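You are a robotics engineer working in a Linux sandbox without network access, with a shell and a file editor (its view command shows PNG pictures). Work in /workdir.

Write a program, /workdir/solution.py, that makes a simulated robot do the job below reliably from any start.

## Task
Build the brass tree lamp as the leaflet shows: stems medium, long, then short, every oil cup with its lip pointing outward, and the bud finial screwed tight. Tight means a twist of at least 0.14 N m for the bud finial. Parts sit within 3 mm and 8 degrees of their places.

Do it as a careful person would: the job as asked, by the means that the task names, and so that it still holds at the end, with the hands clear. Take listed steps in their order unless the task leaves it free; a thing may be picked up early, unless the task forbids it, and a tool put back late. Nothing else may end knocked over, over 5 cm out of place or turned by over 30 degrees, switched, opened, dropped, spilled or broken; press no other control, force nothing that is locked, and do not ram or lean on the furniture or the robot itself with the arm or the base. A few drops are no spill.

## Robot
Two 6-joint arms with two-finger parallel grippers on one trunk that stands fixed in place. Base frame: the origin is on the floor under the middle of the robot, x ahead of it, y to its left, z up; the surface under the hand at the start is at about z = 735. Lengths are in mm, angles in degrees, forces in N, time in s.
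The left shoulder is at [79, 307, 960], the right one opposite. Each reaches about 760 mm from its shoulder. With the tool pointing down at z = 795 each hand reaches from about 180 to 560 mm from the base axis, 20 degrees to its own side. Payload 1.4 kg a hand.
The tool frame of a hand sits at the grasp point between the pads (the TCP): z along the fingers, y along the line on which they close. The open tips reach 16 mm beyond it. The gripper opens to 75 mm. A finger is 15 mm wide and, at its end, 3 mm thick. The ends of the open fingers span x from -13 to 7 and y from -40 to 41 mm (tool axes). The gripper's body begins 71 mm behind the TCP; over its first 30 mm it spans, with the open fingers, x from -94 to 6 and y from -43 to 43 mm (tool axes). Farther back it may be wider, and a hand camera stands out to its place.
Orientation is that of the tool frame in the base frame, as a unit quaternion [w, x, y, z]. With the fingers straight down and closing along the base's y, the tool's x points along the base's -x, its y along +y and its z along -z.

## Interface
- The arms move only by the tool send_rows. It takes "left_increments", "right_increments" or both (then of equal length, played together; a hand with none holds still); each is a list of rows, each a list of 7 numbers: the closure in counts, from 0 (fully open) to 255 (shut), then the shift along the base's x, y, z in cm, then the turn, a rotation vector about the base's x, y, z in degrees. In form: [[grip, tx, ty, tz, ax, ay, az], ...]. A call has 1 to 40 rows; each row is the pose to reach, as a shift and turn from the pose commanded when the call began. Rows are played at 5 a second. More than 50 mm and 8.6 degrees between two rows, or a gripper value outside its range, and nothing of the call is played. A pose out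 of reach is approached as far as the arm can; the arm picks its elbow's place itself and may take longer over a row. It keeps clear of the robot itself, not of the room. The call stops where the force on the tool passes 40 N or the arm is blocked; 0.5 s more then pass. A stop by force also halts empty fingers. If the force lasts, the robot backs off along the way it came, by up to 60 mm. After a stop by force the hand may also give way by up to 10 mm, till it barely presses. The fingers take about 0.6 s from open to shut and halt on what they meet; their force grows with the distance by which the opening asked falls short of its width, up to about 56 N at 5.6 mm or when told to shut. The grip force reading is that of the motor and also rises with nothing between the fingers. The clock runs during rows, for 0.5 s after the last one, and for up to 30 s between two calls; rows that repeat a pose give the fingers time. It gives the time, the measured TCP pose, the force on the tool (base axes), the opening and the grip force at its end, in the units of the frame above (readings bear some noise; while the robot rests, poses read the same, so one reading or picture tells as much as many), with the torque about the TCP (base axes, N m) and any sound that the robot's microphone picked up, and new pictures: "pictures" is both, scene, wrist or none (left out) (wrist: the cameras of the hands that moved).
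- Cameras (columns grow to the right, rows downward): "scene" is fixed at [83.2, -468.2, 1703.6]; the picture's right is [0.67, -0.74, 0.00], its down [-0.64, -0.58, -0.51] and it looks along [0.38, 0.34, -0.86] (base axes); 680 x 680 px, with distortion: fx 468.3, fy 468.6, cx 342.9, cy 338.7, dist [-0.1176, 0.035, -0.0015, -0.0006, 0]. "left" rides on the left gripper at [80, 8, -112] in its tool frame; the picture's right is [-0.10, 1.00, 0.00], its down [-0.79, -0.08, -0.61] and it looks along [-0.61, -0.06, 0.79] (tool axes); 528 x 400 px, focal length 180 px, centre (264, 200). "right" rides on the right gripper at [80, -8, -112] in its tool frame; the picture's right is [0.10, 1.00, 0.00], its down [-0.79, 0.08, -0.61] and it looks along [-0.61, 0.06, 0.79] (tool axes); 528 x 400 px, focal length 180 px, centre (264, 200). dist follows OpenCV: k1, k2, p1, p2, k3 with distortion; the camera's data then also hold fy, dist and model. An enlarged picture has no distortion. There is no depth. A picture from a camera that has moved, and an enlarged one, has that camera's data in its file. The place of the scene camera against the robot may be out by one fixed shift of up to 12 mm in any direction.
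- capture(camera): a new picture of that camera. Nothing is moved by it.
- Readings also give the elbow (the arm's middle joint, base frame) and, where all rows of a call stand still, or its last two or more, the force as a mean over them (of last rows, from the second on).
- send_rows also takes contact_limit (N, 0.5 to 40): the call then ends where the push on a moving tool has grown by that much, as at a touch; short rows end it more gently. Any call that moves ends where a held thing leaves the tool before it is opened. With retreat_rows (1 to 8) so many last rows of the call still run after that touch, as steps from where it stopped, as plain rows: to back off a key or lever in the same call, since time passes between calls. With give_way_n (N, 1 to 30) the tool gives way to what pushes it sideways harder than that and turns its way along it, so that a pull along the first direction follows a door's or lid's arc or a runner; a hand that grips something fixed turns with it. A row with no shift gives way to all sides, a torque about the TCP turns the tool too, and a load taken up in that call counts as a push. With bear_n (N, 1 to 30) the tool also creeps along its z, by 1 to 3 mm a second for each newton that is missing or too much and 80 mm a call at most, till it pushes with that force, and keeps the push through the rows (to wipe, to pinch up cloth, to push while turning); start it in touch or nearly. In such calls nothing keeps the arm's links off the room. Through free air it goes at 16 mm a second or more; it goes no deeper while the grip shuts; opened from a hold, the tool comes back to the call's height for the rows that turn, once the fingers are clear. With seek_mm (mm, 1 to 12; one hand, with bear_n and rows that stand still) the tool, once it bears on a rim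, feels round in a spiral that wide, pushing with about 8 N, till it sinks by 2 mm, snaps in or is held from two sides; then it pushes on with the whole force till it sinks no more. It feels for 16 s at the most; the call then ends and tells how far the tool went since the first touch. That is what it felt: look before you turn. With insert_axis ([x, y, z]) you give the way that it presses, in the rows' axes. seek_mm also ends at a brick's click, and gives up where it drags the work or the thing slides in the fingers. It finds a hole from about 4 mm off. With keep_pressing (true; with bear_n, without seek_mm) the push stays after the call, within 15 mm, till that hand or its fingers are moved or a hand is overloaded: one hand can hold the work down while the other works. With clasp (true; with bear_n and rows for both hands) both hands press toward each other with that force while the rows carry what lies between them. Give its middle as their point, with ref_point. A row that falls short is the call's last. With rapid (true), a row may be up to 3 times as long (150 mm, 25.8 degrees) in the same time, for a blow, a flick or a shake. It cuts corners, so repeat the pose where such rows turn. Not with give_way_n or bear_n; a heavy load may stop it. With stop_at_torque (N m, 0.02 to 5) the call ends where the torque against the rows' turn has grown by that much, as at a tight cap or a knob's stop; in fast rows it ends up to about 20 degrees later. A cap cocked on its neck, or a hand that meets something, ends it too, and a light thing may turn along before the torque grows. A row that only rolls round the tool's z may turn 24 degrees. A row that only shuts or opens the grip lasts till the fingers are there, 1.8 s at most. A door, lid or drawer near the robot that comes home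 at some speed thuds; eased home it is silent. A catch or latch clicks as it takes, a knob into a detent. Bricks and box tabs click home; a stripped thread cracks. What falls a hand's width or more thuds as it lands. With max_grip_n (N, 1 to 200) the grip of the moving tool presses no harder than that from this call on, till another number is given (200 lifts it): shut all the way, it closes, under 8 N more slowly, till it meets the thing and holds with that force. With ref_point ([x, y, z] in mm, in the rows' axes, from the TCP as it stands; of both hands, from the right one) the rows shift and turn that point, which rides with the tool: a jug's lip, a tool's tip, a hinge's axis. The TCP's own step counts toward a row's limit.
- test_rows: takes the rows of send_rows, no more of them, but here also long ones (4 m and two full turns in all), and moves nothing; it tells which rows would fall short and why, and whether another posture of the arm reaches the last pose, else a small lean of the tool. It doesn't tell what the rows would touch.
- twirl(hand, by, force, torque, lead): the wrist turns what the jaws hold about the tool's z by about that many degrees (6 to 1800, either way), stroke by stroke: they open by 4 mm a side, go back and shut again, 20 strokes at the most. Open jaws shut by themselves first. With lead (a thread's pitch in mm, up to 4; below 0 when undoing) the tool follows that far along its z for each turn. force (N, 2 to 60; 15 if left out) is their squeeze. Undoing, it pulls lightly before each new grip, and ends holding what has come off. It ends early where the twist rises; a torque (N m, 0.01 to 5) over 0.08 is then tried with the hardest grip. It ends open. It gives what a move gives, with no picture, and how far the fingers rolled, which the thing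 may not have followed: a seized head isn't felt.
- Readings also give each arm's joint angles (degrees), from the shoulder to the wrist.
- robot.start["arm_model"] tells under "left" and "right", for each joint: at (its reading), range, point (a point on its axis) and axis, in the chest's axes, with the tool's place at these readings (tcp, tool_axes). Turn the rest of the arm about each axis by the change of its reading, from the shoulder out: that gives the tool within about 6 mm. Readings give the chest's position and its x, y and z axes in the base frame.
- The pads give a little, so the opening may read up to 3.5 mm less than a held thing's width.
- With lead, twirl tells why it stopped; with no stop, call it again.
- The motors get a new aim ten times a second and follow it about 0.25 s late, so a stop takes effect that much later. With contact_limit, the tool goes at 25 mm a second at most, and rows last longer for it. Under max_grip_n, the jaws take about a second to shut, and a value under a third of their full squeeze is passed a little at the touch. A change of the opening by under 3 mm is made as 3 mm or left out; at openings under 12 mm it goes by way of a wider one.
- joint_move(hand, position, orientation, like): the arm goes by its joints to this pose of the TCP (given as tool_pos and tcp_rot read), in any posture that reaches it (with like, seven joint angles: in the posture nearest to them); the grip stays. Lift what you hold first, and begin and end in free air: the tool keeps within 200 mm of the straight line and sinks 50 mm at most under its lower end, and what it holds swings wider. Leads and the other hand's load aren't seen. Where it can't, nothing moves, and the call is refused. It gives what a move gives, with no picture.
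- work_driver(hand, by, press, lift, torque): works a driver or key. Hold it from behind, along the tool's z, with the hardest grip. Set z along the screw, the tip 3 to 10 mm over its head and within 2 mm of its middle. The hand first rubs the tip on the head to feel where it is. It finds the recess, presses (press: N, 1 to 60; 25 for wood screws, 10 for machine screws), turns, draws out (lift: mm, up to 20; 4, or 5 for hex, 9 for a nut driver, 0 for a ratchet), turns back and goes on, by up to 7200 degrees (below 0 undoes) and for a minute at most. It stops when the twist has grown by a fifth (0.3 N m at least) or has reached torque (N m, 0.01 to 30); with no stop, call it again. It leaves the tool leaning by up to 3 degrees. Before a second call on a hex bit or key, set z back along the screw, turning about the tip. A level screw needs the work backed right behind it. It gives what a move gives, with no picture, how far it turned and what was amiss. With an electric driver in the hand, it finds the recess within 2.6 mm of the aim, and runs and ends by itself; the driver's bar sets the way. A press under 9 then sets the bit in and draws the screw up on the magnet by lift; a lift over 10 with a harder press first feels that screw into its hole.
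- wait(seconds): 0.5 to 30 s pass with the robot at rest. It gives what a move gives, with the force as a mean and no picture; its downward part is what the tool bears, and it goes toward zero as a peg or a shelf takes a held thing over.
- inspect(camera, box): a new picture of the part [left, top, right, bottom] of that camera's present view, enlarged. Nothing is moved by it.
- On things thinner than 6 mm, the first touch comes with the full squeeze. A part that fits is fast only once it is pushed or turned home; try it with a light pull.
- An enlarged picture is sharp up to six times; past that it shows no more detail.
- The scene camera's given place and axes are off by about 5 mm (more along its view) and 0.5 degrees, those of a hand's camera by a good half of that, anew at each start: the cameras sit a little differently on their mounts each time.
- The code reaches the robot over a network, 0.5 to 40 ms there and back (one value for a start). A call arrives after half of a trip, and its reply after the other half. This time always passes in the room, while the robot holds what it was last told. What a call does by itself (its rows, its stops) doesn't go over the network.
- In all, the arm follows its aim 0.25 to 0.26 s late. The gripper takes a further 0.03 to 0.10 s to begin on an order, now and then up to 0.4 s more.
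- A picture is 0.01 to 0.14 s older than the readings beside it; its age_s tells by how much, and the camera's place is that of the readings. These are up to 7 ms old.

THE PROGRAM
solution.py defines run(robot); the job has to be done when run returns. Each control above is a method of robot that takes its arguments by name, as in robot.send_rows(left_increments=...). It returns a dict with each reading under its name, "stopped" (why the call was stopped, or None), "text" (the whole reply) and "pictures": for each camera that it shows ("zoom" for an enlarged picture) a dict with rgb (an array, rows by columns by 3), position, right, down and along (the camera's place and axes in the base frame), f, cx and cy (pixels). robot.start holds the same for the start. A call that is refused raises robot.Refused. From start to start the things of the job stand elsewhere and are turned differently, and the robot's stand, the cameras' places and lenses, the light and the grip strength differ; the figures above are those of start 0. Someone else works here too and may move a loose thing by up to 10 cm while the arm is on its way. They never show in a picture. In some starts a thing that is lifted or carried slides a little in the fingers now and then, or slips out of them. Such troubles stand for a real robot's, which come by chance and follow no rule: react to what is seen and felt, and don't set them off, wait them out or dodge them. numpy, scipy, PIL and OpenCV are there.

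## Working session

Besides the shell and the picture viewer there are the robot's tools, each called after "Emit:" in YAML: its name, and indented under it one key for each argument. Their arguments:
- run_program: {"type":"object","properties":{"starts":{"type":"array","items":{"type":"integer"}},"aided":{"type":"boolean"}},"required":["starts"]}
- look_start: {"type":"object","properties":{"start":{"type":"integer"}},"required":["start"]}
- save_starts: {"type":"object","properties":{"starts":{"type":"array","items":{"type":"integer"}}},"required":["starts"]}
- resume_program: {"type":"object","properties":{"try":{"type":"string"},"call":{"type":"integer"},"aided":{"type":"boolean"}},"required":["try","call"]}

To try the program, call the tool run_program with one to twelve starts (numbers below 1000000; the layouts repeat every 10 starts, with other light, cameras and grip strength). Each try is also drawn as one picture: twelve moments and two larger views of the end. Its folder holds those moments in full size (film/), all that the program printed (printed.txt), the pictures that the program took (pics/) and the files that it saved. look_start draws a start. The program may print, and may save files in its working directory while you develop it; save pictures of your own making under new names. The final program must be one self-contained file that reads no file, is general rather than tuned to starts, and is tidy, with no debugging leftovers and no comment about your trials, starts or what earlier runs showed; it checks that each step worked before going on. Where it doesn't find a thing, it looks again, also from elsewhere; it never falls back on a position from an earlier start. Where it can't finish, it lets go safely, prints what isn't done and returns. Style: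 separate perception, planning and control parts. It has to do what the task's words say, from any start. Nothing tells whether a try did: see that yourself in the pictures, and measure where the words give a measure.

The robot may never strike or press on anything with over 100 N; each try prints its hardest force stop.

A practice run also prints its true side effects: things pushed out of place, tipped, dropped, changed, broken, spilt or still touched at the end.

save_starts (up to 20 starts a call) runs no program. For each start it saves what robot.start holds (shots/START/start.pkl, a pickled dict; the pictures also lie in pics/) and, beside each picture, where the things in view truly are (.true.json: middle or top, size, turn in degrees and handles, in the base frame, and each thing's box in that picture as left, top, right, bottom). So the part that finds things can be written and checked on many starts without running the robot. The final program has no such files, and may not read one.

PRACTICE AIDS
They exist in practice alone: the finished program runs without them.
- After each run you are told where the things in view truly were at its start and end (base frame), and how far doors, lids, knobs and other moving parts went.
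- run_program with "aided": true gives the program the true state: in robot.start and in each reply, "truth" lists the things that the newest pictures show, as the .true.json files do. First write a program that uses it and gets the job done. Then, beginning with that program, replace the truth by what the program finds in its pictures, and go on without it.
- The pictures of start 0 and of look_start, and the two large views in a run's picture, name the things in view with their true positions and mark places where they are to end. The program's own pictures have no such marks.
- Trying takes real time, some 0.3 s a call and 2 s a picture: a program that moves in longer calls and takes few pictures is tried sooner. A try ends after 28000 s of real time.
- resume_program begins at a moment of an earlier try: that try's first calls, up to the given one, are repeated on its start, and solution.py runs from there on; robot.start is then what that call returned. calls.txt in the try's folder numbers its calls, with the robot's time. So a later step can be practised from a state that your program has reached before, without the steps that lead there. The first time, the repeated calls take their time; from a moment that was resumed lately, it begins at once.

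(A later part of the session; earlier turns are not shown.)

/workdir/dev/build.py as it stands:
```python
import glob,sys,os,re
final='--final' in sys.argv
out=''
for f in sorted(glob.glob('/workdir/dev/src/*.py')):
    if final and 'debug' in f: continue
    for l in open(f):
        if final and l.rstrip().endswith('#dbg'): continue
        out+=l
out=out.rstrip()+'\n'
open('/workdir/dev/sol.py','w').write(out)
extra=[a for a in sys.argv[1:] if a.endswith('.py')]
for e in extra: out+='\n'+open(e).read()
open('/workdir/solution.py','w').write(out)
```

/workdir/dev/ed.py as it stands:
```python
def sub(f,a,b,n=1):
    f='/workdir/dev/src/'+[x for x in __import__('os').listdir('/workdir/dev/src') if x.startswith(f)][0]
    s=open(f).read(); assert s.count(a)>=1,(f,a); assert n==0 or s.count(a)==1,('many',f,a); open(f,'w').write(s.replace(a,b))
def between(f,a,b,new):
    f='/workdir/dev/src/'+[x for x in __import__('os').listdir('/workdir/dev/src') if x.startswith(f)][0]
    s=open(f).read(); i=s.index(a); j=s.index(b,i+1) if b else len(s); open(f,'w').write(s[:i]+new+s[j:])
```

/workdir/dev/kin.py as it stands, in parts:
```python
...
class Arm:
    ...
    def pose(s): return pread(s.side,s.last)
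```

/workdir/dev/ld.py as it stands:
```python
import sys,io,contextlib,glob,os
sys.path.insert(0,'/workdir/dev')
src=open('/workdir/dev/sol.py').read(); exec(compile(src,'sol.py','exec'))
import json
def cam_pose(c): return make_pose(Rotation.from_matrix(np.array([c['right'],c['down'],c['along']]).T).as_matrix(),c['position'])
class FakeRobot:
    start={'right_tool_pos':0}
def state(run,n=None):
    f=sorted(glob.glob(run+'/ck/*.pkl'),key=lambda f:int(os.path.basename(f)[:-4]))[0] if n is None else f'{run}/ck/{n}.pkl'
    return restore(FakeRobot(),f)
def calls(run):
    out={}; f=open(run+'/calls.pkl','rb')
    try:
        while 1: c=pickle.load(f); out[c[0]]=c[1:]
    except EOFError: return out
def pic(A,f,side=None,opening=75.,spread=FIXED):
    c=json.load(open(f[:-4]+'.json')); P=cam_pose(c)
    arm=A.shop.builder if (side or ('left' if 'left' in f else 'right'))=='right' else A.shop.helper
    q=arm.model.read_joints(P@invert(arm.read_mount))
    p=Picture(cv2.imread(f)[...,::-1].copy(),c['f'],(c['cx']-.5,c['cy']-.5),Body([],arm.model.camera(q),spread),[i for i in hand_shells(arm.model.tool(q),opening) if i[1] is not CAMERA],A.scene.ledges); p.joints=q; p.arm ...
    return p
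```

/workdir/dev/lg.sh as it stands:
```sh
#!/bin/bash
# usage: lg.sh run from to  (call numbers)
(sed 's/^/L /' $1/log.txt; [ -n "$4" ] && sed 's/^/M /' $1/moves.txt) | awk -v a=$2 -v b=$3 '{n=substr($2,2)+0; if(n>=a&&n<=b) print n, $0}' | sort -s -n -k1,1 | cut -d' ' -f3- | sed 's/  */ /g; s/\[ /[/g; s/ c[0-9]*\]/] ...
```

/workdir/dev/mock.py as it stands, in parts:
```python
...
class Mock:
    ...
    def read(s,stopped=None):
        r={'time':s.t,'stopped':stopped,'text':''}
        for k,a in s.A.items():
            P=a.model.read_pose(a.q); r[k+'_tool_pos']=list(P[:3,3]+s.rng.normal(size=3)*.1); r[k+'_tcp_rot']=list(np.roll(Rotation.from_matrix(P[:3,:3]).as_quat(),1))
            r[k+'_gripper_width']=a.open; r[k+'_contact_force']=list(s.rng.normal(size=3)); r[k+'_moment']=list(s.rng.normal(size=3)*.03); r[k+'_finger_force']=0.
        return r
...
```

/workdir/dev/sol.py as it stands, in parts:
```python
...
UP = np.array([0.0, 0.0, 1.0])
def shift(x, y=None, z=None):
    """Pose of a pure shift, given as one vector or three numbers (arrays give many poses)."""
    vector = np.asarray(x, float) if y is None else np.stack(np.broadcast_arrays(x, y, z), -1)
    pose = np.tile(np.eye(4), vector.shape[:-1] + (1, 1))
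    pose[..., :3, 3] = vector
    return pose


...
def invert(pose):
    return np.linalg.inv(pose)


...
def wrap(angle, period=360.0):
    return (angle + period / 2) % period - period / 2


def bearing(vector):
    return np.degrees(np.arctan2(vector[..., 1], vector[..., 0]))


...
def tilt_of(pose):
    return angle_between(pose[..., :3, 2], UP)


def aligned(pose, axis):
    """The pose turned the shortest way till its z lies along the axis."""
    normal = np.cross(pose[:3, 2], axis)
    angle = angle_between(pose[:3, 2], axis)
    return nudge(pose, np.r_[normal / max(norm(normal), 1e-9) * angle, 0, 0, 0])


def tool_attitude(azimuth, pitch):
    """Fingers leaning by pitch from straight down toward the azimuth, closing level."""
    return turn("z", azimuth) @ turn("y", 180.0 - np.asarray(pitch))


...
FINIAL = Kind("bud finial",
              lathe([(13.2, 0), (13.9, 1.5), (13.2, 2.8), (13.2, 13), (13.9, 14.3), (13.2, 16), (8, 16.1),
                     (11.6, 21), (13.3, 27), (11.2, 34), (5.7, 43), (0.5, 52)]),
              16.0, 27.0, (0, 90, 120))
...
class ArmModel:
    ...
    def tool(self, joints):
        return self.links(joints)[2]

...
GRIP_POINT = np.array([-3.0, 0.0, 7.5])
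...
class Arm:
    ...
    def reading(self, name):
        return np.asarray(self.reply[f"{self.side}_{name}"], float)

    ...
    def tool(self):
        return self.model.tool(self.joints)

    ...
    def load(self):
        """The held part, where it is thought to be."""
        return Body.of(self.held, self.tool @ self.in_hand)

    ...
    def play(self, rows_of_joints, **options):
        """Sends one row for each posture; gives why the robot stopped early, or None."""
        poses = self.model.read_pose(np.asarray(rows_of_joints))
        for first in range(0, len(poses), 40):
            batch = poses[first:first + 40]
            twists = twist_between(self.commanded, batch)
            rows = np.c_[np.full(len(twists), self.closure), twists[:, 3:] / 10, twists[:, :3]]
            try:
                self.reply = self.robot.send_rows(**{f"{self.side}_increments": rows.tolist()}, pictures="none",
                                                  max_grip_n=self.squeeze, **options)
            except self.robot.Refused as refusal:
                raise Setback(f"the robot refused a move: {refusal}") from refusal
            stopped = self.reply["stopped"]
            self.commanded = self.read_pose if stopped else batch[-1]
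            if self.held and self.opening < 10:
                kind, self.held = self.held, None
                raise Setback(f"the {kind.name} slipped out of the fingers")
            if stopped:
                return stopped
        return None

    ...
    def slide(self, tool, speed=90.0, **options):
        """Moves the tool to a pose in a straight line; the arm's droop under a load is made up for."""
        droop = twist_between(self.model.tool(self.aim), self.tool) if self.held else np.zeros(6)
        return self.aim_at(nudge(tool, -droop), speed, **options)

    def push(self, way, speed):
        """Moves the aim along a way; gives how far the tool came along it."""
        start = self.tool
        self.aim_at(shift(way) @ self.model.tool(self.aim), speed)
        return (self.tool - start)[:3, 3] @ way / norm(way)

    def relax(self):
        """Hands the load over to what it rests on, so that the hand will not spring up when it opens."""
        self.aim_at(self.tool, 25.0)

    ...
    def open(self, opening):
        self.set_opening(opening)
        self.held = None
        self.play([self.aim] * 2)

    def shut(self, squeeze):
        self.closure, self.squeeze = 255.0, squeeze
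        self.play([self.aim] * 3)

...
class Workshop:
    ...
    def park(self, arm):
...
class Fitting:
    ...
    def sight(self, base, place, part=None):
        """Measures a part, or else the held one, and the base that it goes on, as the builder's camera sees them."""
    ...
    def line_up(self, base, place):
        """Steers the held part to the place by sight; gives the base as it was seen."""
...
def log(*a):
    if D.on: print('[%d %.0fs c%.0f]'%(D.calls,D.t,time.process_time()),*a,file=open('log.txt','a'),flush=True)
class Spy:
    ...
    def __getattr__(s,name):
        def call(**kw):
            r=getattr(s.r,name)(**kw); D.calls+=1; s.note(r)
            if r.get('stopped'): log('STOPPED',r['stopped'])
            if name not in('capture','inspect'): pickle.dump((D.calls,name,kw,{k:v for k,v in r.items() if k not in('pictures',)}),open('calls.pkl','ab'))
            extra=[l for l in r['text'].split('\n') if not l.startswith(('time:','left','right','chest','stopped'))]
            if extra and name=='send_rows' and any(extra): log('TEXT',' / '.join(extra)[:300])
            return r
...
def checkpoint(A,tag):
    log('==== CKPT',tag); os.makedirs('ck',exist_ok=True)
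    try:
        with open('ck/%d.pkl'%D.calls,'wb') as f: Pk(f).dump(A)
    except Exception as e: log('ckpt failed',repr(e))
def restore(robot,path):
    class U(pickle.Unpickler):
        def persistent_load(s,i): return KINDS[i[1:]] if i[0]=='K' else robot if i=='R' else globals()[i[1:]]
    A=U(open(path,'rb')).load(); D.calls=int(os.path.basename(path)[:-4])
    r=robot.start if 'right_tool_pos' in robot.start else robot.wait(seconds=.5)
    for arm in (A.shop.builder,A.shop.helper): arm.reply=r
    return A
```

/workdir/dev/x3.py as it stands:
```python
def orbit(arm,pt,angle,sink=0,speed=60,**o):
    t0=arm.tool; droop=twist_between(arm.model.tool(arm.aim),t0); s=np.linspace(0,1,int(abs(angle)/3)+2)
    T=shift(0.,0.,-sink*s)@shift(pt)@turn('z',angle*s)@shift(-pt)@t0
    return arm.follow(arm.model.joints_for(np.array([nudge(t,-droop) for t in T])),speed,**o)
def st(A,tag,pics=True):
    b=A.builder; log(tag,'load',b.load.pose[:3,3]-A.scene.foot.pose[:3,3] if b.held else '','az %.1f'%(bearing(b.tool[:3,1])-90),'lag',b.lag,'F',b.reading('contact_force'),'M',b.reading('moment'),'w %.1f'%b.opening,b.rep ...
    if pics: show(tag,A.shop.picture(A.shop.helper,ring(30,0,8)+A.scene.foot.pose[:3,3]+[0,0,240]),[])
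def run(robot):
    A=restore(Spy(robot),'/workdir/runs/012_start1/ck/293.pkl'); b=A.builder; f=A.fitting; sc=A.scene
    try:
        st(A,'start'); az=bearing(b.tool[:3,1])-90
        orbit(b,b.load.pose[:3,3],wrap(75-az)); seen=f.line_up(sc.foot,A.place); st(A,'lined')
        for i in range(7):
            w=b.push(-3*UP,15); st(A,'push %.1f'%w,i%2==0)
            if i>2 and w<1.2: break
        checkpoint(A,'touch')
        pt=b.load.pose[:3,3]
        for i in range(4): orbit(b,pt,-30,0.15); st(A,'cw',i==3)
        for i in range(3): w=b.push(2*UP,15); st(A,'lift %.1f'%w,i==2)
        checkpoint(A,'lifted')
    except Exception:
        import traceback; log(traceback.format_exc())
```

View /workdir/view/a.png

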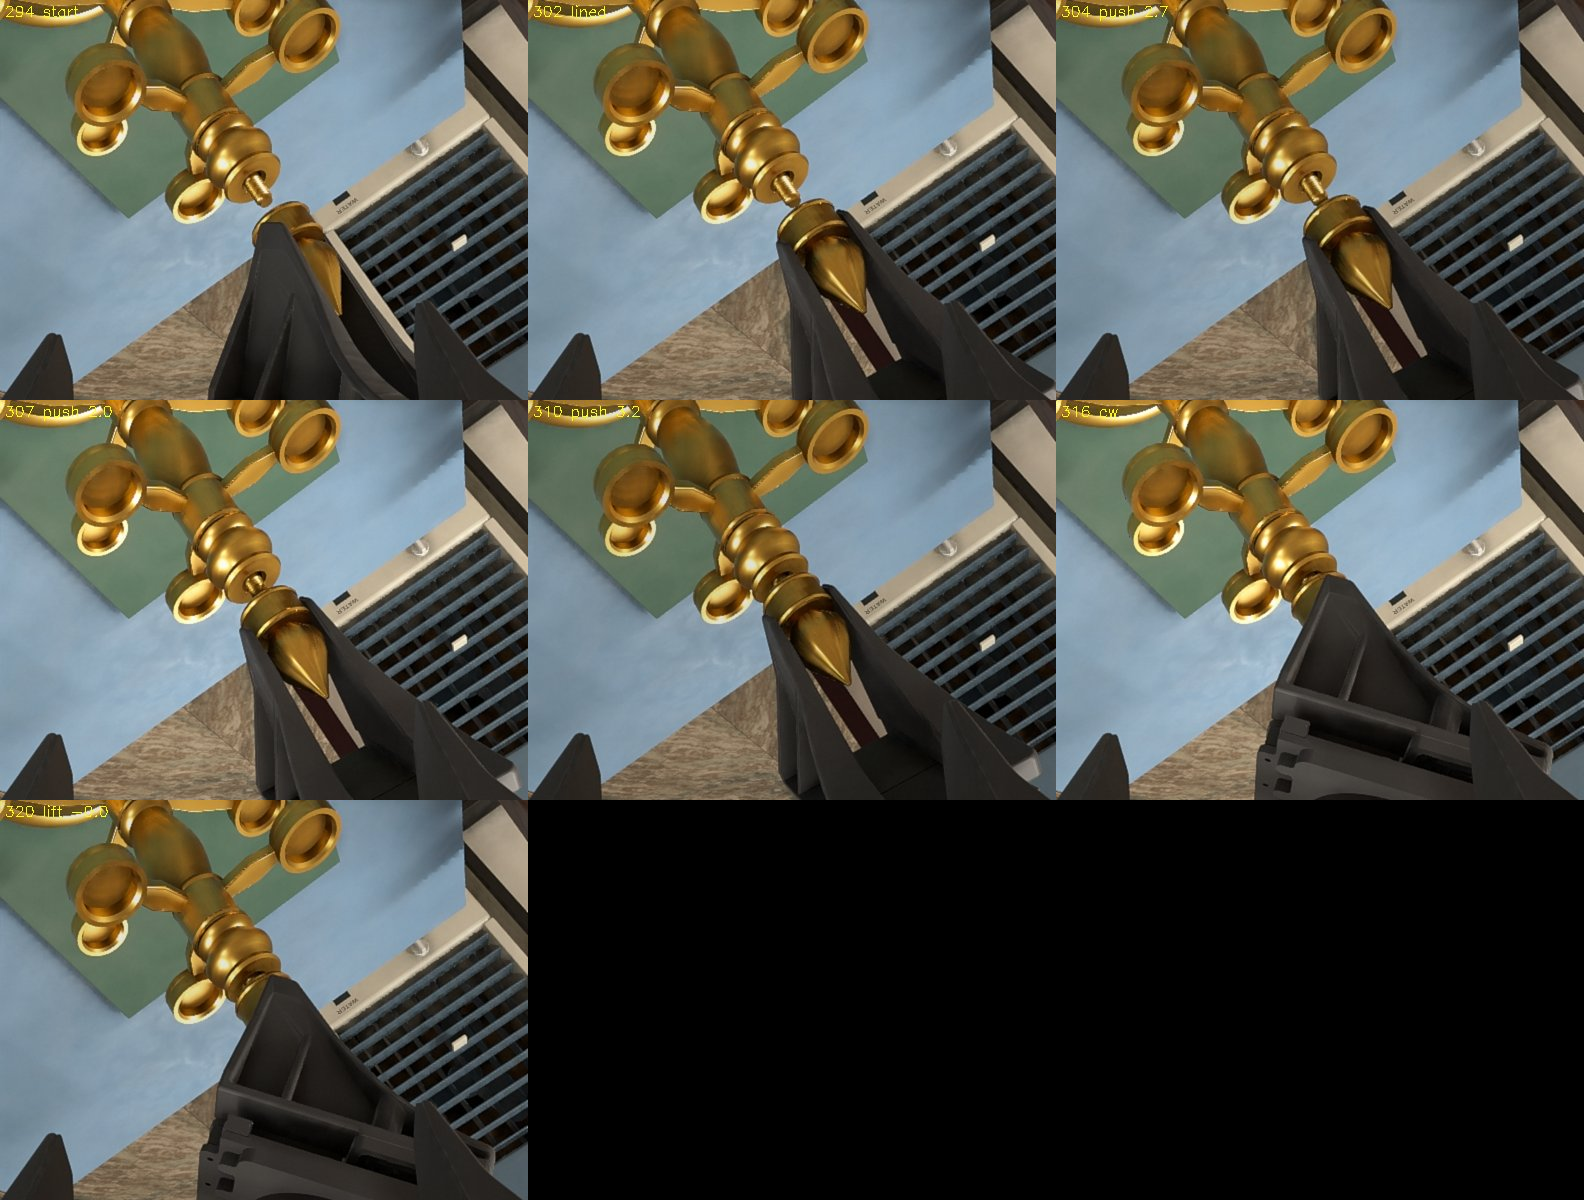

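```bash
cd /workdir/dev; python3 - <<'E'
from ld import *
C=calls('/workdir/runs/013_start1'); print(C[315][2]['text']); print(list(C[315][2].keys()))
import collections
for run in ('012_start0','012_start3','012_start1'):
    C=calls('/workdir/runs/'+run); print(collections.Counter(l[:110] for c in C.values() for l in c[2]['text'].split('\n') if not re.match(r'(time|chest|(left|right)_)',l)) if (re:=__import__('re')) else 0)
E
```

```text
time: 406.4
left_tool_pos: [456.1, -1.0, 1090.8]
left_tcp_rot: [0.303, 0.778, 0.541, -0.104]
left_contact_force: [0.2, 0.6, 1.3]
left_moment: [0.01, -0.02, 0.01]
left_gripper_width: 74.9
left_finger_force: 0.0
left_joint angles: [34.1, 35.4, 0.0, 36.5, 77.8, 67.1, -69.9]
left_elbow: [202.9, 203.1, 1175.0]
right_tool_pos: [474.5, -155.3, 993.7]
right_tcp_rot: [0.374, 0.215, 0.899, -0.079]
right_contact_force: [-2.8, -2.5, -0.1]
right_moment: [0.08, -0.04, 0.03]
right_gripper_width: 26.3
right_finger_force: 20.6
right_joint angles: [28.3, 15.8, 0.0, 89.8, 43.9, 124.7, 45.4]
right_elbow: [140.9, -257.0, 1213.9]
right hand out of reach, approached as far as the arm can: row 3 (row 3: the arm would meet the other arm; short by 1.0 mm and 4.0 degrees)
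right joints allow a turn about the tool's z of: [70.0, 0.0]
chest position: [-0.2, -0.2, 960.2]
chest axes: [[1.0, 0.0, 0.0001], [0.0, 1.0, 0.0], [-0.0001, 0.0, 1.0]]
['stopped', 'text', 'time', 'left_tool_pos', 'left_tcp_rot', 'left_contact_force', 'left_moment', 'left_gripper_width', 'left_finger_force', 'left_joint angles', 'left_elbow', 'right_tool_pos', 'right_tcp_rot', 'right_contact_force', 'right_moment', 'right_gripper_width', 'right_finger_force', 'right_joint angles', 'right_elbow', 'right hand out of reach, approached as far as the arm can', "right joints allow a turn about the tool's z of", 'chest position', 'chest axes', 'truth']
Counter({"right joints allow a turn about the tool's z of: [120.0, -120.0]": 48, "right joints allow a turn about the tool's z of: [110.0, -120.0]": 23, "right joints allow a turn about the tool's z of: [160.0, -80.0]": 17, "left joints allow a turn about the tool's z of: [90.0, -150.0]": 16, "left joints allow a turn about the tool's z of: [120.0, -120.0]": 14, "right joints allow a turn about the tool's z of: [110.0, -130.0]": 14, "right joints allow a turn about the tool's z of: [140.0, -100.0]": 11, "left joints allow a turn about the tool's z of: [80.0, -160.0]": 11, "left joints allow a turn about the tool's z of: [130.0, -110.0]": 10, "right joints allow a turn about the tool's z of: [170.0, -60.0]": 10, "right joints allow a turn about the tool's z of: [50.0, -190.0]": 10, "right joints allow a turn about the tool's z of: [180.0, -60.0]": 9, "left joints allow a turn about the tool's z of: [70.0, -170.0]": 8, "right joints allow a turn about the tool's z of: [150.0, -90.0]": 7, "right joints allow a turn about the tool's z of: [120.0, -110.0]": 6, "right joints allow a turn about the tool's z of: [150.0, -80.0]": 6, "right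 joints allow a turn about the tool's z of: [200.0, -40.0]": 6, "left joints allow a turn about the tool's z of: [180.0, -50.0]": 6, "left joints allow a turn about the tool's z of: [40.0, -200.0]": 6, "right joints allow a turn about the tool's z of: [100.0, -130.0]": 6, "right joints allow a turn about the tool's z of: [130.0, -100.0]": 6, "left joints allow a turn about the tool's z of: [130.0, -120.0]": 5, "left joints allow a turn about the tool's z of: [180.0, -60.0]": 4, "left joints allow a turn about the tool's z of: [170.0, -60.0]": 4, "right joints allow a turn about the tool's z of: [50.0, -70.0]": 3, "right joints allow a turn about the tool's z of: [50.0, -80.0]": 3, "left joints allow a turn about the tool's z of: [140.0, -100.0]": 2, "left joints allow a turn about the tool's z of: [160.0, -80.0]": 2, "right joints allow a turn about the tool's z of: [120.0, -100.0]": 2, "right joints allow a turn about the tool's z of: [130.0, -110.0]": 1, "right joints allow a turn about the tool's z of: [50.0, -200.0]": 1, "right joints allow a turn about the tool's z of: [80.0, -170.0]": 1, "right joints allow a turn about the tool's z of: [130.0, -120.0]": 1, "right joints allow a turn about the tool's z of: [210.0, -30.0]": 1, "right joints allow a turn about the tool's z of: [150.0, -100.0]": 1, "right joints allow a turn about the tool's z of: [170.0, -70.0]": 1, "left joints allow a turn about the tool's z of: [60.0, -180.0]": 1, "left joints allow a turn about the tool's z of: [110.0, -140.0]": 1, "left joints allow a turn about the tool's z of: [150.0, -100.0]": 1, "left joints allow a turn about the tool's z of: [170.0, -70.0]": 1, "left joints allow a turn about the tool's z of: [220.0, -20.0]": 1, "right joints allow a turn about the tool's z of: [160.0, -70.0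]": 1, 'stopped in row 5 (right hand): the held thing left the tool; the commanded pose is now the measured one': 1, "right joints allow a turn about the tool's z of: [20.0, -210.0]": 1, "left joints allow a turn about the tool's z of: [60.0, -170.0]": 1, "left joints allow a turn about the tool's z of: [70.0, -30.0]": 1, "right joints allow a turn about the tool's z of: [100.0, -140.0]": 1, "right joints allow a turn about the tool's z of: [10.0, -60.0]": 1, 'stopped in row 8 (left hand): the held thing left the tool; the commanded pose is now the measured one': 1, "left joints allow a turn about the tool's z of: [10.0, -30.0]": 1, "right joints allow a turn about the tool's z of: [50.0, -10.0]": 1, "right joints allow a turn about the tool's z of: [170.0, -80.0]": 1, "left joints allow a turn about the tool's z of: [70.0, -20.0]": 1, "left joints allow a turn about the tool's z of: [30.0, -200.0]": 1, "right joints allow a turn about the tool's z of: [140.0, -90.0]": 1})
Counter({"right joints allow a turn about the tool's z of: [120.0, -120.0]": 48, "left joints allow a turn about the tool's z of: [120.0, -120.0]": 10, "left joints allow a turn about the tool's z of: [100.0, -140.0]": 10, "right joints allow a turn about the tool's z of: [90.0, -140.0]": 10, "left joints allow a turn about the tool's z of: [90.0, -150.0]": 9, "right joints allow a turn about the tool's z of: [190.0, -50.0]": 8, "right joints allow a turn about the tool's z of: [90.0, -150.0]": 8, "right joints allow a turn about the tool's z of: [70.0, -170.0]": 7, "right joints allow a turn about the tool's z of: [180.0, -60.0]": 7, "right joints allow a turn about the tool's z of: [230.0, -10.0]": 6, "right joints allow a turn about the tool's z of: [160.0, -80.0]": 6, "right joints allow a turn about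 the tool's z of: [50.0, -180.0]": 5, "right joints allow a turn about the tool's z of: [150.0, -80.0]": 5, "right joints allow a turn about the tool's z of: [90.0, -50.0]": 5, "right joints allow a turn about the tool's z of: [100.0, -130.0]": 5, "right joints allow a turn about the tool's z of: [100.0, -140.0]": 4, "right joints allow a turn about the tool's z of: [60.0, -180.0]": 4, "right joints allow a turn about the tool's z of: [140.0, -100.0]": 3, "left joints allow a turn about the tool's z of: [50.0, -190.0]": 3, "right joints allow a turn about the tool's z of: [130.0, -110.0]": 2, "left joints allow a turn about the tool's z of: [130.0, -110.0]": 2, "left joints allow a turn about the tool's z of: [140.0, -100.0]": 2, "left joints allow a turn about the tool's z of: [30.0, -30.0]": 2, "right joints allow a turn about the tool's z of: [90.0, -100.0]": 2, "right joints allow a turn about the tool's z of: [50.0, -20.0]": 2, "right joints allow a turn about the tool's z of: [80.0, -20.0]": 2, "right joints allow a turn about the tool's z of: [220.0, -20.0]": 2, "left joints allow a turn about the tool's z of: [90.0, -140.0]": 2, "right joints allow a turn about the tool's z of: [100.0, -20.0]": 2, "right joints allow a turn about the tool's z of: [60.0, -190.0]": 1, "right joints allow a turn about the tool's z of: [100.0, -150.0]": 1, "right joints allow a turn about the tool's z of: [230.0, -20.0]": 1, "right joints allow a turn about the tool's z of: [160.0, -90.0]": 1, "right joints allow a turn about the tool's z of: [140.0, -90.0]": 1, "left joints allow a turn about the tool's z of: [70.0, -170.0]": 1, "left joints allow a turn about the tool's z of: [120.0, -130.0]": 1, "left joints allow a turn about the tool's z of: [160.0, -90.0]": 1, "left joints allow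 a turn about the tool's z of: [180.0, -60.0]": 1, "left joints allow a turn about the tool's z of: [230.0, -20.0]": 1, "right joints allow a turn about the tool's z of: [110.0, -130.0]": 1, "right joints allow a turn about the tool's z of: [120.0, -110.0]": 1, "right joints allow a turn about the tool's z of: [70.0, -20.0]": 1, 'stopped in row 7 (right hand): the held thing left the tool; the commanded pose is now the measured one': 1, "right joints allow a turn about the tool's z of: [110.0, -120.0]": 1, "right joints allow a turn about the tool's z of: [110.0, -110.0]": 1, "right joints allow a turn about the tool's z of: [90.0, -90.0]": 1, "right joints allow a turn about the tool's z of: [80.0, -90.0]": 1, "right joints allow a turn about the tool's z of: [100.0, -110.0]": 1, "left joints allow a turn about the tool's z of: [10.0, -220.0]": 1, "right joints allow a turn about the tool's z of: [50.0, -80.0]": 1, "left joints allow a turn about the tool's z of: [10.0, -60.0]": 1, "right joints allow a turn about the tool's z of: [100.0, -60.0]": 1, 'stopped in row 5 (left hand): the held thing left the tool; the commanded pose is now the measured one': 1, "left joints allow a turn about the tool's z of: [160.0, -80.0]": 1, "left joints allow a turn about the tool's z of: [40.0, -200.0]": 1, "right joints allow a turn about the tool's z of: [100.0, -10.0]": 1, "left joints allow a turn about the tool's z of: [30.0, 0.0]": 1})
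Counter({"right joints allow a turn about the tool's z of: [120.0, -110.0]": 19, "right joints allow a turn about the tool's z of: [110.0, -120.0]": 17, "right joints allow a turn about the tool's z of: [120.0, -120.0]": 10, "right joints allow a turn about the tool's z of: [90.0, -150.0]": 10, "right joints allow a turn about the tool's z of: [150.0, -80.0]": 10, "right joints allow a turn about the tool's z of: [100.0, -140.0]": 9, "right joints allow a turn about the tool's z of: [180.0, -60.0]": 8, "right joints allow a turn about the tool's z of: [130.0, -110.0]": 6, "right joints allow a turn about the tool's z of: [100.0, -130.0]": 6, "right joints allow a turn about the tool's z of: [70.0, -170.0]": 6, "left joints allow a turn about the tool's z of: [120.0, -120.0]": 4, "right joints allow a turn about the tool's z of: [160.0, -70.0]": 4, "right joints allow a turn about the tool's z of: [50.0, -10.0]": 4, "right joints allow a turn about the tool's z of: [30.0, -100.0]": 3, "left joints allow a turn about the tool's z of: [130.0, -110.0]": 2, "right joints allow a turn about the tool's z of: [110.0, -130.0]": 2, "right joints allow a turn about the tool's z of: [140.0, -100.0]": 2, "right joints allow a turn about the tool's z of: [130.0, -80.0]": 2, "right joints allow a turn about the tool's z of: [100.0, -80.0]": 2, "right joints allow a turn about the tool's z of: [160.0, -80.0]": 2, "right joints allow a turn about the tool's z of: [20.0, -100.0]": 2, "left joints allow a turn about the tool's z of: [40.0, -20.0]": 2, "right joints allow a turn about the tool's z of: [20.0, -220.0]": 1, "right joints allow a turn about the tool's z of: [60.0, -180.0]": 1, "right joints allow a turn about the tool's z of: [70.0, -180.0]": 1, "right joints allow a turn about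 the tool's z of: [160.0, -90.0]": 1, "right joints allow a turn about the tool's z of: [190.0, -50.0]": 1, "right joints allow a turn about the tool's z of: [20.0, -40.0]": 1, "left joints allow a turn about the tool's z of: [120.0, -130.0]": 1, "left joints allow a turn about the tool's z of: [40.0, -210.0]": 1, "left joints allow a turn about the tool's z of: [90.0, -160.0]": 1, "left joints allow a turn about the tool's z of: [90.0, -170.0]": 1, "left joints allow a turn about the tool's z of: [160.0, -90.0]": 1, "left joints allow a turn about the tool's z of: [210.0, -40.0]": 1, "left joints allow a turn about the tool's z of: [150.0, -90.0]": 1, "left joints allow a turn about the tool's z of: [130.0, -120.0]": 1, "right joints allow a turn about the tool's z of: [80.0, -160.0]": 1, "right joints allow a turn about the tool's z of: [70.0, -30.0]": 1, "right joints allow a turn about the tool's z of: [10.0, -70.0]": 1, "left joints allow a turn about the tool's z of: [20.0, -220.0]": 1, "right joints allow a turn about the tool's z of: [90.0, -140.0]": 1, "right joints allow a turn about the tool's z of: [40.0, -100.0]": 1, "right joints allow a turn about the tool's z of: [80.0, -150.0]": 1, "left joints allow a turn about the tool's z of: [60.0, -170.0]": 1, "right joints allow a turn about the tool's z of: [40.0, -10.0]": 1, "right joints allow a turn about the tool's z of: [30.0, -10.0]": 1, "left joints allow a turn about the tool's z of: [50.0, -10.0]": 1, "left joints allow a turn about the tool's z of: [40.0, -10.0]": 1})
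```

```bash
cd /workdir
cd dev; python3 - <<'E'
from ed import *
sub('e_','''            stopped = self.reply["stopped"]
''','''            stopped = self.reply["stopped"] or ("out of reach" if "out of reach" in self.reply["text"] else None)
''')
sub('e_','if self.held and self.opening < 10:','if self.held and (self.opening < 10 or "left the tool" in (stopped or "")):')
sub('y_',"""            extra=[l for l in r['text'].split('\\n') if not l.startswith(('time:','left','right','chest','stopped'))]""","""            extra=[l for l in r['text'].split('\\n') if not l.startswith(('time:','left_','right_','chest','stopped')) and 'joints allow' not in l]""")
s=open('x3.py').read(); s=s[:s.index('def run')]+'''
def run(robot):
    A=restore(Spy(robot),'/workdir/runs/012_start1/ck/293.pkl'); b=A.builder; f=A.fitting; sc=A.scene
    try:
        az=bearing(b.tool[:3,1])-90
        orbit(b,b.load.pose[:3,3],wrap(75-az)); seen=f.line_up(sc.foot,A.place)
        w=b.push(-17*UP,15); st(A,'push %.1f'%w,False); A.shop.park(A.shop.helper); f.side_view=False
        orbit(b,b.load.pose[:3,3],-115,0.4); st(A,'cw',False); b.relax(); fin=b.load; fin.pose=aligned(fin.pose,UP); done=0
        for k in range(24):
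            b.open(38); g=lambda az: shift(fin.pose[:3,3])@shift(0,0,16)@tool_attitude(az,20.)@shift(-GRIP_POINT)
            if k==0: b.slide(g(-40))
            orbit(b,fin.pose[:3,3],wrap(70-(bearing(b.tool[:3,1])-90)),speed=150)
            seen,foot=f.sight(sc.foot,invert(sc.foot.pose)@fin.pose,fin); log('stroke',k,'%.2f %.2f'%(seen.match,foot.match),(invert(foot.pose)@seen.pose)[:3,3],seen.pose[:3,3]-fin.pose[:3,3],'tilt %.1f'%tilt_of(seen.pose))
            fin.pose=shift(seen.pose[:3,3]); b.slide(g(70),40); b.shut(20); b.held=FINIAL; b.in_hand=invert(b.tool)@fin.pose; b.in_hand[1,3]=0; b.relax(); st(A,'shut',False); pt=b.load.pose[:3,3]; checkpoint(A,'stroke')
            for i in range(5):
                orbit(b,pt,-22,0.1); st(A,'cw',False)
                if b.reading('moment')[2]>0.22: done=1; break
            if done: break
            b.relax(); fin.pose=shift(b.load.pose[:3,3])
        checkpoint(A,'tight')
        for i in range(4): orbit(b,pt,-3); st(A,'more',False)
        b.relax(); b.open(38); b.slide(shift(0,0,50)@b.tool)
    except Exception:
        import traceback; log(traceback.format_exc())
'''
open('x3.py','w').write(s)
E
cd ..; python3 dev/build.py dev/x3.py
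```

```text
(no output)
```

Emit:
resume_program:
  try: "012_start1"
  call: 293
  aided: true

```text
start 1: the program ran to its end; ended at 399 s after 19 calls; force stops 0; side effects: gl finial is still touched; picture: runs/014_start1/film.png
truly, at the start (base frame, mm): medium lamp stem middle [626.0, -260.0, 757.0], turned 176.0 degrees; four-armed crown middle [499.0, 242.0, 759.0], turned -90.0 degrees; brass oil cup middle [396.0, 462.0, 760.0], turned 60.0 degrees; brass oil cup middle [467.0, 468.0, 760.0], turned 100.0 degrees; brass oil cup middle [541.0, 463.0, 760.0], turned 110.0 degrees; brass oil cup middle [378.0, 207.0, 760.0], turned 30.0 degrees; long lamp stem middle [516.0, -315.0, 777.0], turned 2.0 degrees; three-armed crown middle [405.0, -378.0, 759.0], turned -77.0 degrees; brass oil cup middle [381.0, 315.0, 760.0], turned 158.0 degrees; brass oil cup middle [378.0, 381.0, 760.0], turned 0.0 degrees; brass oil cup middle [542.0, 374.0, 760.0], turned -30.0 degrees; short lamp stem middle [558.0, -461.0, 751.0], turned -176.0 degrees; bud finial middle [588.0, -143.0, 760.0], turned -126.0 degrees; lamp foot middle [478.0, -160.0, 863.0], turned -90.0 degrees; washing basket middle [420.0, 655.0, 780.0], turned 0.0 degrees; green school t-shirt middle [423.0, 661.0, 769.0], its own corners (two of the hem, then the upper outer ends) [[436.0, 628.0, 745.0], [440.0, 654.0, 740.0], [508.0, 719.0, 740.0], [321.0, 634.0, 740.0]], the middle of its top edge [405.0, 705.0, 741.0], 22% lying open
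truly, at the end (base frame, mm): medium lamp stem middle [479.0, -159.0, 809.0], turned 155.0 degrees; four-armed crown middle [479.0, -160.0, 843.0], turned -179.0 degrees; brass oil cup middle [396.0, 462.0, 760.0], turned 60.0 degrees; brass oil cup middle [467.0, 468.0, 760.0], turned 100.0 degrees; brass oil cup middle [541.0, 463.0, 760.0], turned 110.0 degrees; brass oil cup middle [378.0, 207.0, 760.0], turned 30.0 degrees; long lamp stem middle [479.0, -160.0, 885.0], turned 37.0 degrees; three-armed crown middle [471.0, -147.0, 927.0], turned 30.0 degrees; brass oil cup middle [381.0, 315.0, 760.0], turned 158.0 degrees; brass oil cup middle [378.0, 381.0, 760.0], turned 0.0 degrees; brass oil cup middle [542.0, 374.0, 760.0], turned -30.0 degrees; short lamp stem middle [479.0, -160.0, 953.0], turned 78.0 degrees; bud finial middle [477.0, -162.0, 1015.0], turned 173.0 degrees; lamp foot middle [478.0, -160.0, 863.0], turned -90.0 degrees; lamp work board middle [488.0, -230.0, 747.0], turned -90.0 degrees
```

```bash
cd /workdir && ls runs | tail -8 && dev/lg.sh runs/014_start1 0 999 m; tail -20 runs/014_start1/log.txt; cat dev/x3.py
```

```text
010_start7
011_start0
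011_start7
012_start0
012_start1
012_start3
013_start1
014_start1
 File "solution.py", line 2105, in run
 orbit(b,b.load.pose[:3,3],wrap(75-az)); seen=f.line_up(sc.foot,A.place)
 ~~~~~~~~~^^^^^^^^^^^^^^^^^
 File "solution.py", line 1857, in line_up
 raise Setback(f"the {kind.name} does not line up")
<run_path>.Setback: the bud finial does not line up

[294 393s] r 8 lag [-0.59 0.59 -0.5 -1.22 -1.28 -2.21] F [2.9 0.3 -0.2] M [-0.05 0.05 -0.06] w 26.3 q [7. 20. 79. 58. -41. -59.] 
[296 393s] sight 0.92 0.61 [-0.06 -0.78 -0.6 -0.57 -0.15 0.71]
[296 393s] line up [-0.09 1.52 -0. -0.52 -0.5 -4.3] base [-0.07 -0.17 -0.2 2.99 -1.85 0.03]
[297 394s] r 2 lag [-0.51 0.43 -0.2 -0.28 -1.39 -2.48] F [-1.6 0.8 -2.8] M [0.01 -0.04 0.] w 26.3 q [7. 22. 77. 59. -42. -60.] 
[299 394s] sight 0.92 0.65 [-0.55 -0.54 -0.64 -0.29 -0.02 0.32]
[299 394s] line up [-0.75 0.52 -0. -0.98 0.81 -0.16] base [-0.08 -0.08 -0.17 2.25 -0.94 -0.07]
[300 395s] r 2 lag [-0.36 0.4 -0.22 -1.39 -1.72 -3.71] F [2.2 -0.4 -1.9] M [0.02 -0.04 0.05] w 26.3 q [7. 22. 78. 60. -41. -60.] 
[302 395s] sight 0.93 0.83 [0.18 0.4 -0.14 0.17 -0.13 -0.17]
[302 395s] line up [0.22 0.44 -0. -0.24 -1.36 2.65] base [-0.05 0.22 0.08 -0.39 -2.7 1.65]
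[303 396s] r 2 lag [-0.66 0.11 -0.49 -0.75 -1.75 -2.3] F [-1.7 0.5 -2.3] M [-0.05 -0.03 -0.01] w 26.3 q [7. 22. 76. 61. -41. -60.] 
[305 396s] sight 0.92 0.59 [-0.2 0.21 0.38 0.11 0.24 -0.18]
[305 396s] line up [0.24 -0.62 0. 1.07 2.21 -3.29] base [-0.06 -0.14 -0.15 2.28 -0.95 0.19]
[306 397s] r 2 lag [-0.66 0.8 -0.3 -1.78 -1.49 -3.19] F [-1.4 -0.7 -1.2] M [-0.01 0.03 -0.01] w 26.3 q [7. 22. 77. 60. -42. -60.] 
[308 397s] sight 0.92 0.82 [0.25 -0.55 -0.28 -0.34 -0.24 0.4]
[308 397s] line up [-0.44 0.15 0. 0.23 -2.85 1.54] base [-0.03 0.2 0.13 0.03 -3.41 0.99]
[309 398s] r 2 lag [-0.44 0.58 -0.15 -0.64 -1.69 -2.44] F [-3.3 0.3 -3.3] M [0. 0.03 -0.02] w 26.3 q [6. 22. 76. 61. -42. -61.] 
[311 398s] sight 0.91 0.64 [-0.98 0.01 -0.65 0.17 0.1 -0.19]
[311 398s] line up [-0.36 -0.35 -0. 0.3 3.02 -2.] base [-0.06 -0.13 -0.06 2.21 -0.9 -0.1]
[312 399s] Traceback (most recent call last):
[312 399s] r 2 lag [-0.43 0.37 -0.08 -1.3 -1.5 -3.4] F [2.9 -2. -0.4] M [0. -0.01 0.02] w 26.3 q [7. 22. 78. 60. -41. -60.] 
[296 393s c1] sight 0.92 0.61 [-0.06 -0.78 -0.6  -0.57 -0.15  0.71]
[296 393s c1] line up [-0.09  1.52 -0.   -0.52 -0.5  -4.3 ] base [-0.07 -0.17 -0.2   2.99 -1.85  0.03]
[299 394s c1] sight 0.92 0.65 [-0.55 -0.54 -0.64 -0.29 -0.02  0.32]
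[299 394s c1] line up [-0.75  0.52 -0.   -0.98  0.81 -0.16] base [-0.08 -0.08 -0.17  2.25 -0.94 -0.07]
[302 395s c1] sight 0.93 0.83 [ 0.18  0.4  -0.14  0.17 -0.13 -0.17]
[302 395s c1] line up [ 0.22  0.44 -0.   -0.24 -1.36  2.65] base [-0.05  0.22  0.08 -0.39 -2.7   1.65]
[305 396s c1] sight 0.92 0.59 [-0.2   0.21  0.38  0.11  0.24 -0.18]
[305 396s c1] line up [ 0.24 -0.62  0.    1.07  2.21 -3.29] base [-0.06 -0.14 -0.15  2.28 -0.95  0.19]
[308 397s c1] sight 0.92 0.82 [ 0.25 -0.55 -0.28 -0.34 -0.24  0.4 ]
[308 397s c1] line up [-0.44  0.15  0.    0.23 -2.85  1.54] base [-0.03  0.2   0.13  0.03 -3.41  0.99]
[311 398s c1] sight 0.91 0.64 [-0.98  0.01 -0.65  0.17  0.1  -0.19]
[311 398s c1] line up [-0.36 -0.35 -0.    0.3   3.02 -2.  ] base [-0.06 -0.13 -0.06  2.21 -0.9  -0.1 ]
[312 399s c1] Traceback (most recent call last):
  File "solution.py", line 2105, in run
    orbit(b,b.load.pose[:3,3],wrap(75-az)); seen=f.line_up(sc.foot,A.place)
                                                 ~~~~~~~~~^^^^^^^^^^^^^^^^^
  File "solution.py", line 1857, in line_up
    raise Setback(f"the {kind.name} does not line up")
<run_path>.Setback: the bud finial does not line up

def orbit(arm,pt,angle,sink=0,speed=60,**o):
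    t0=arm.tool; droop=twist_between(arm.model.tool(arm.aim),t0); s=np.linspace(0,1,int(abs(angle)/3)+2)
    T=shift(0.,0.,-sink*s)@shift(pt)@turn('z',angle*s)@shift(-pt)@t0
    return arm.follow(arm.model.joints_for(np.array([nudge(t,-droop) for t in T])),speed,**o)
def st(A,tag,pics=True):
    b=A.builder; log(tag,'load',b.load.pose[:3,3]-A.scene.foot.pose[:3,3] if b.held else '','az %.1f'%(bearing(b.tool[:3,1])-90),'lag',b.lag,'F',b.reading('contact_force'),'M',b.reading('moment'),'w %.1f'%b.opening,b.reply.get('sound',''))
    if pics: show(tag,A.shop.picture(A.shop.helper,ring(30,0,8)+A.scene.foot.pose[:3,3]+[0,0,240]),[])

def run(robot):
    A=restore(Spy(robot),'/workdir/runs/012_start1/ck/293.pkl'); b=A.builder; f=A.fitting; sc=A.scene
    try:
        az=bearing(b.tool[:3,1])-90
        orbit(b,b.load.pose[:3,3],wrap(75-az)); seen=f.line_up(sc.foot,A.place)
        w=b.push(-17*UP,15); st(A,'push %.1f'%w,False); A.shop.park(A.shop.helper); f.side_view=False
        orbit(b,b.load.pose[:3,3],-115,0.4); st(A,'cw',False); b.relax(); fin=b.load; fin.pose=aligned(fin.pose,UP); done=0
        for k in range(24):
            b.open(38); g=lambda az: shift(fin.pose[:3,3])@shift(0,0,16)@tool_attitude(az,20.)@shift(-GRIP_POINT)
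            if k==0: b.slide(g(-40))
            orbit(b,fin.pose[:3,3],wrap(70-(bearing(b.tool[:3,1])-90)),speed=150)
            seen,foot=f.sight(sc.foot,invert(sc.foot.pose)@fin.pose,fin); log('stroke',k,'%.2f %.2f'%(seen.match,foot.match),(invert(foot.pose)@seen.pose)[:3,3],seen.pose[:3,3]-fin.pose[:3,3],'tilt %.1f'%tilt_of(seen.pose))
            fin.pose=shift(seen.pose[:3,3]); b.slide(g(70),40); b.shut(20); b.held=FINIAL; b.in_hand=invert(b.tool)@fin.pose; b.in_hand[1,3]=0; b.relax(); st(A,'shut',False); pt=b.load.pose[:3,3]; checkpoint(A,'stroke')
            for i in range(5):
                orbit(b,pt,-22,0.1); st(A,'cw',False)
                if b.reading('moment')[2]>0.22: done=1; break
            if done: break
            b.relax(); fin.pose=shift(b.load.pose[:3,3])
        checkpoint(A,'tight')
        for i in range(4): orbit(b,pt,-3); st(A,'more',False)
        b.relax(); b.open(38); b.slide(shift(0,0,50)@b.tool)
    except Exception:
        import traceback; log(traceback.format_exc())
```

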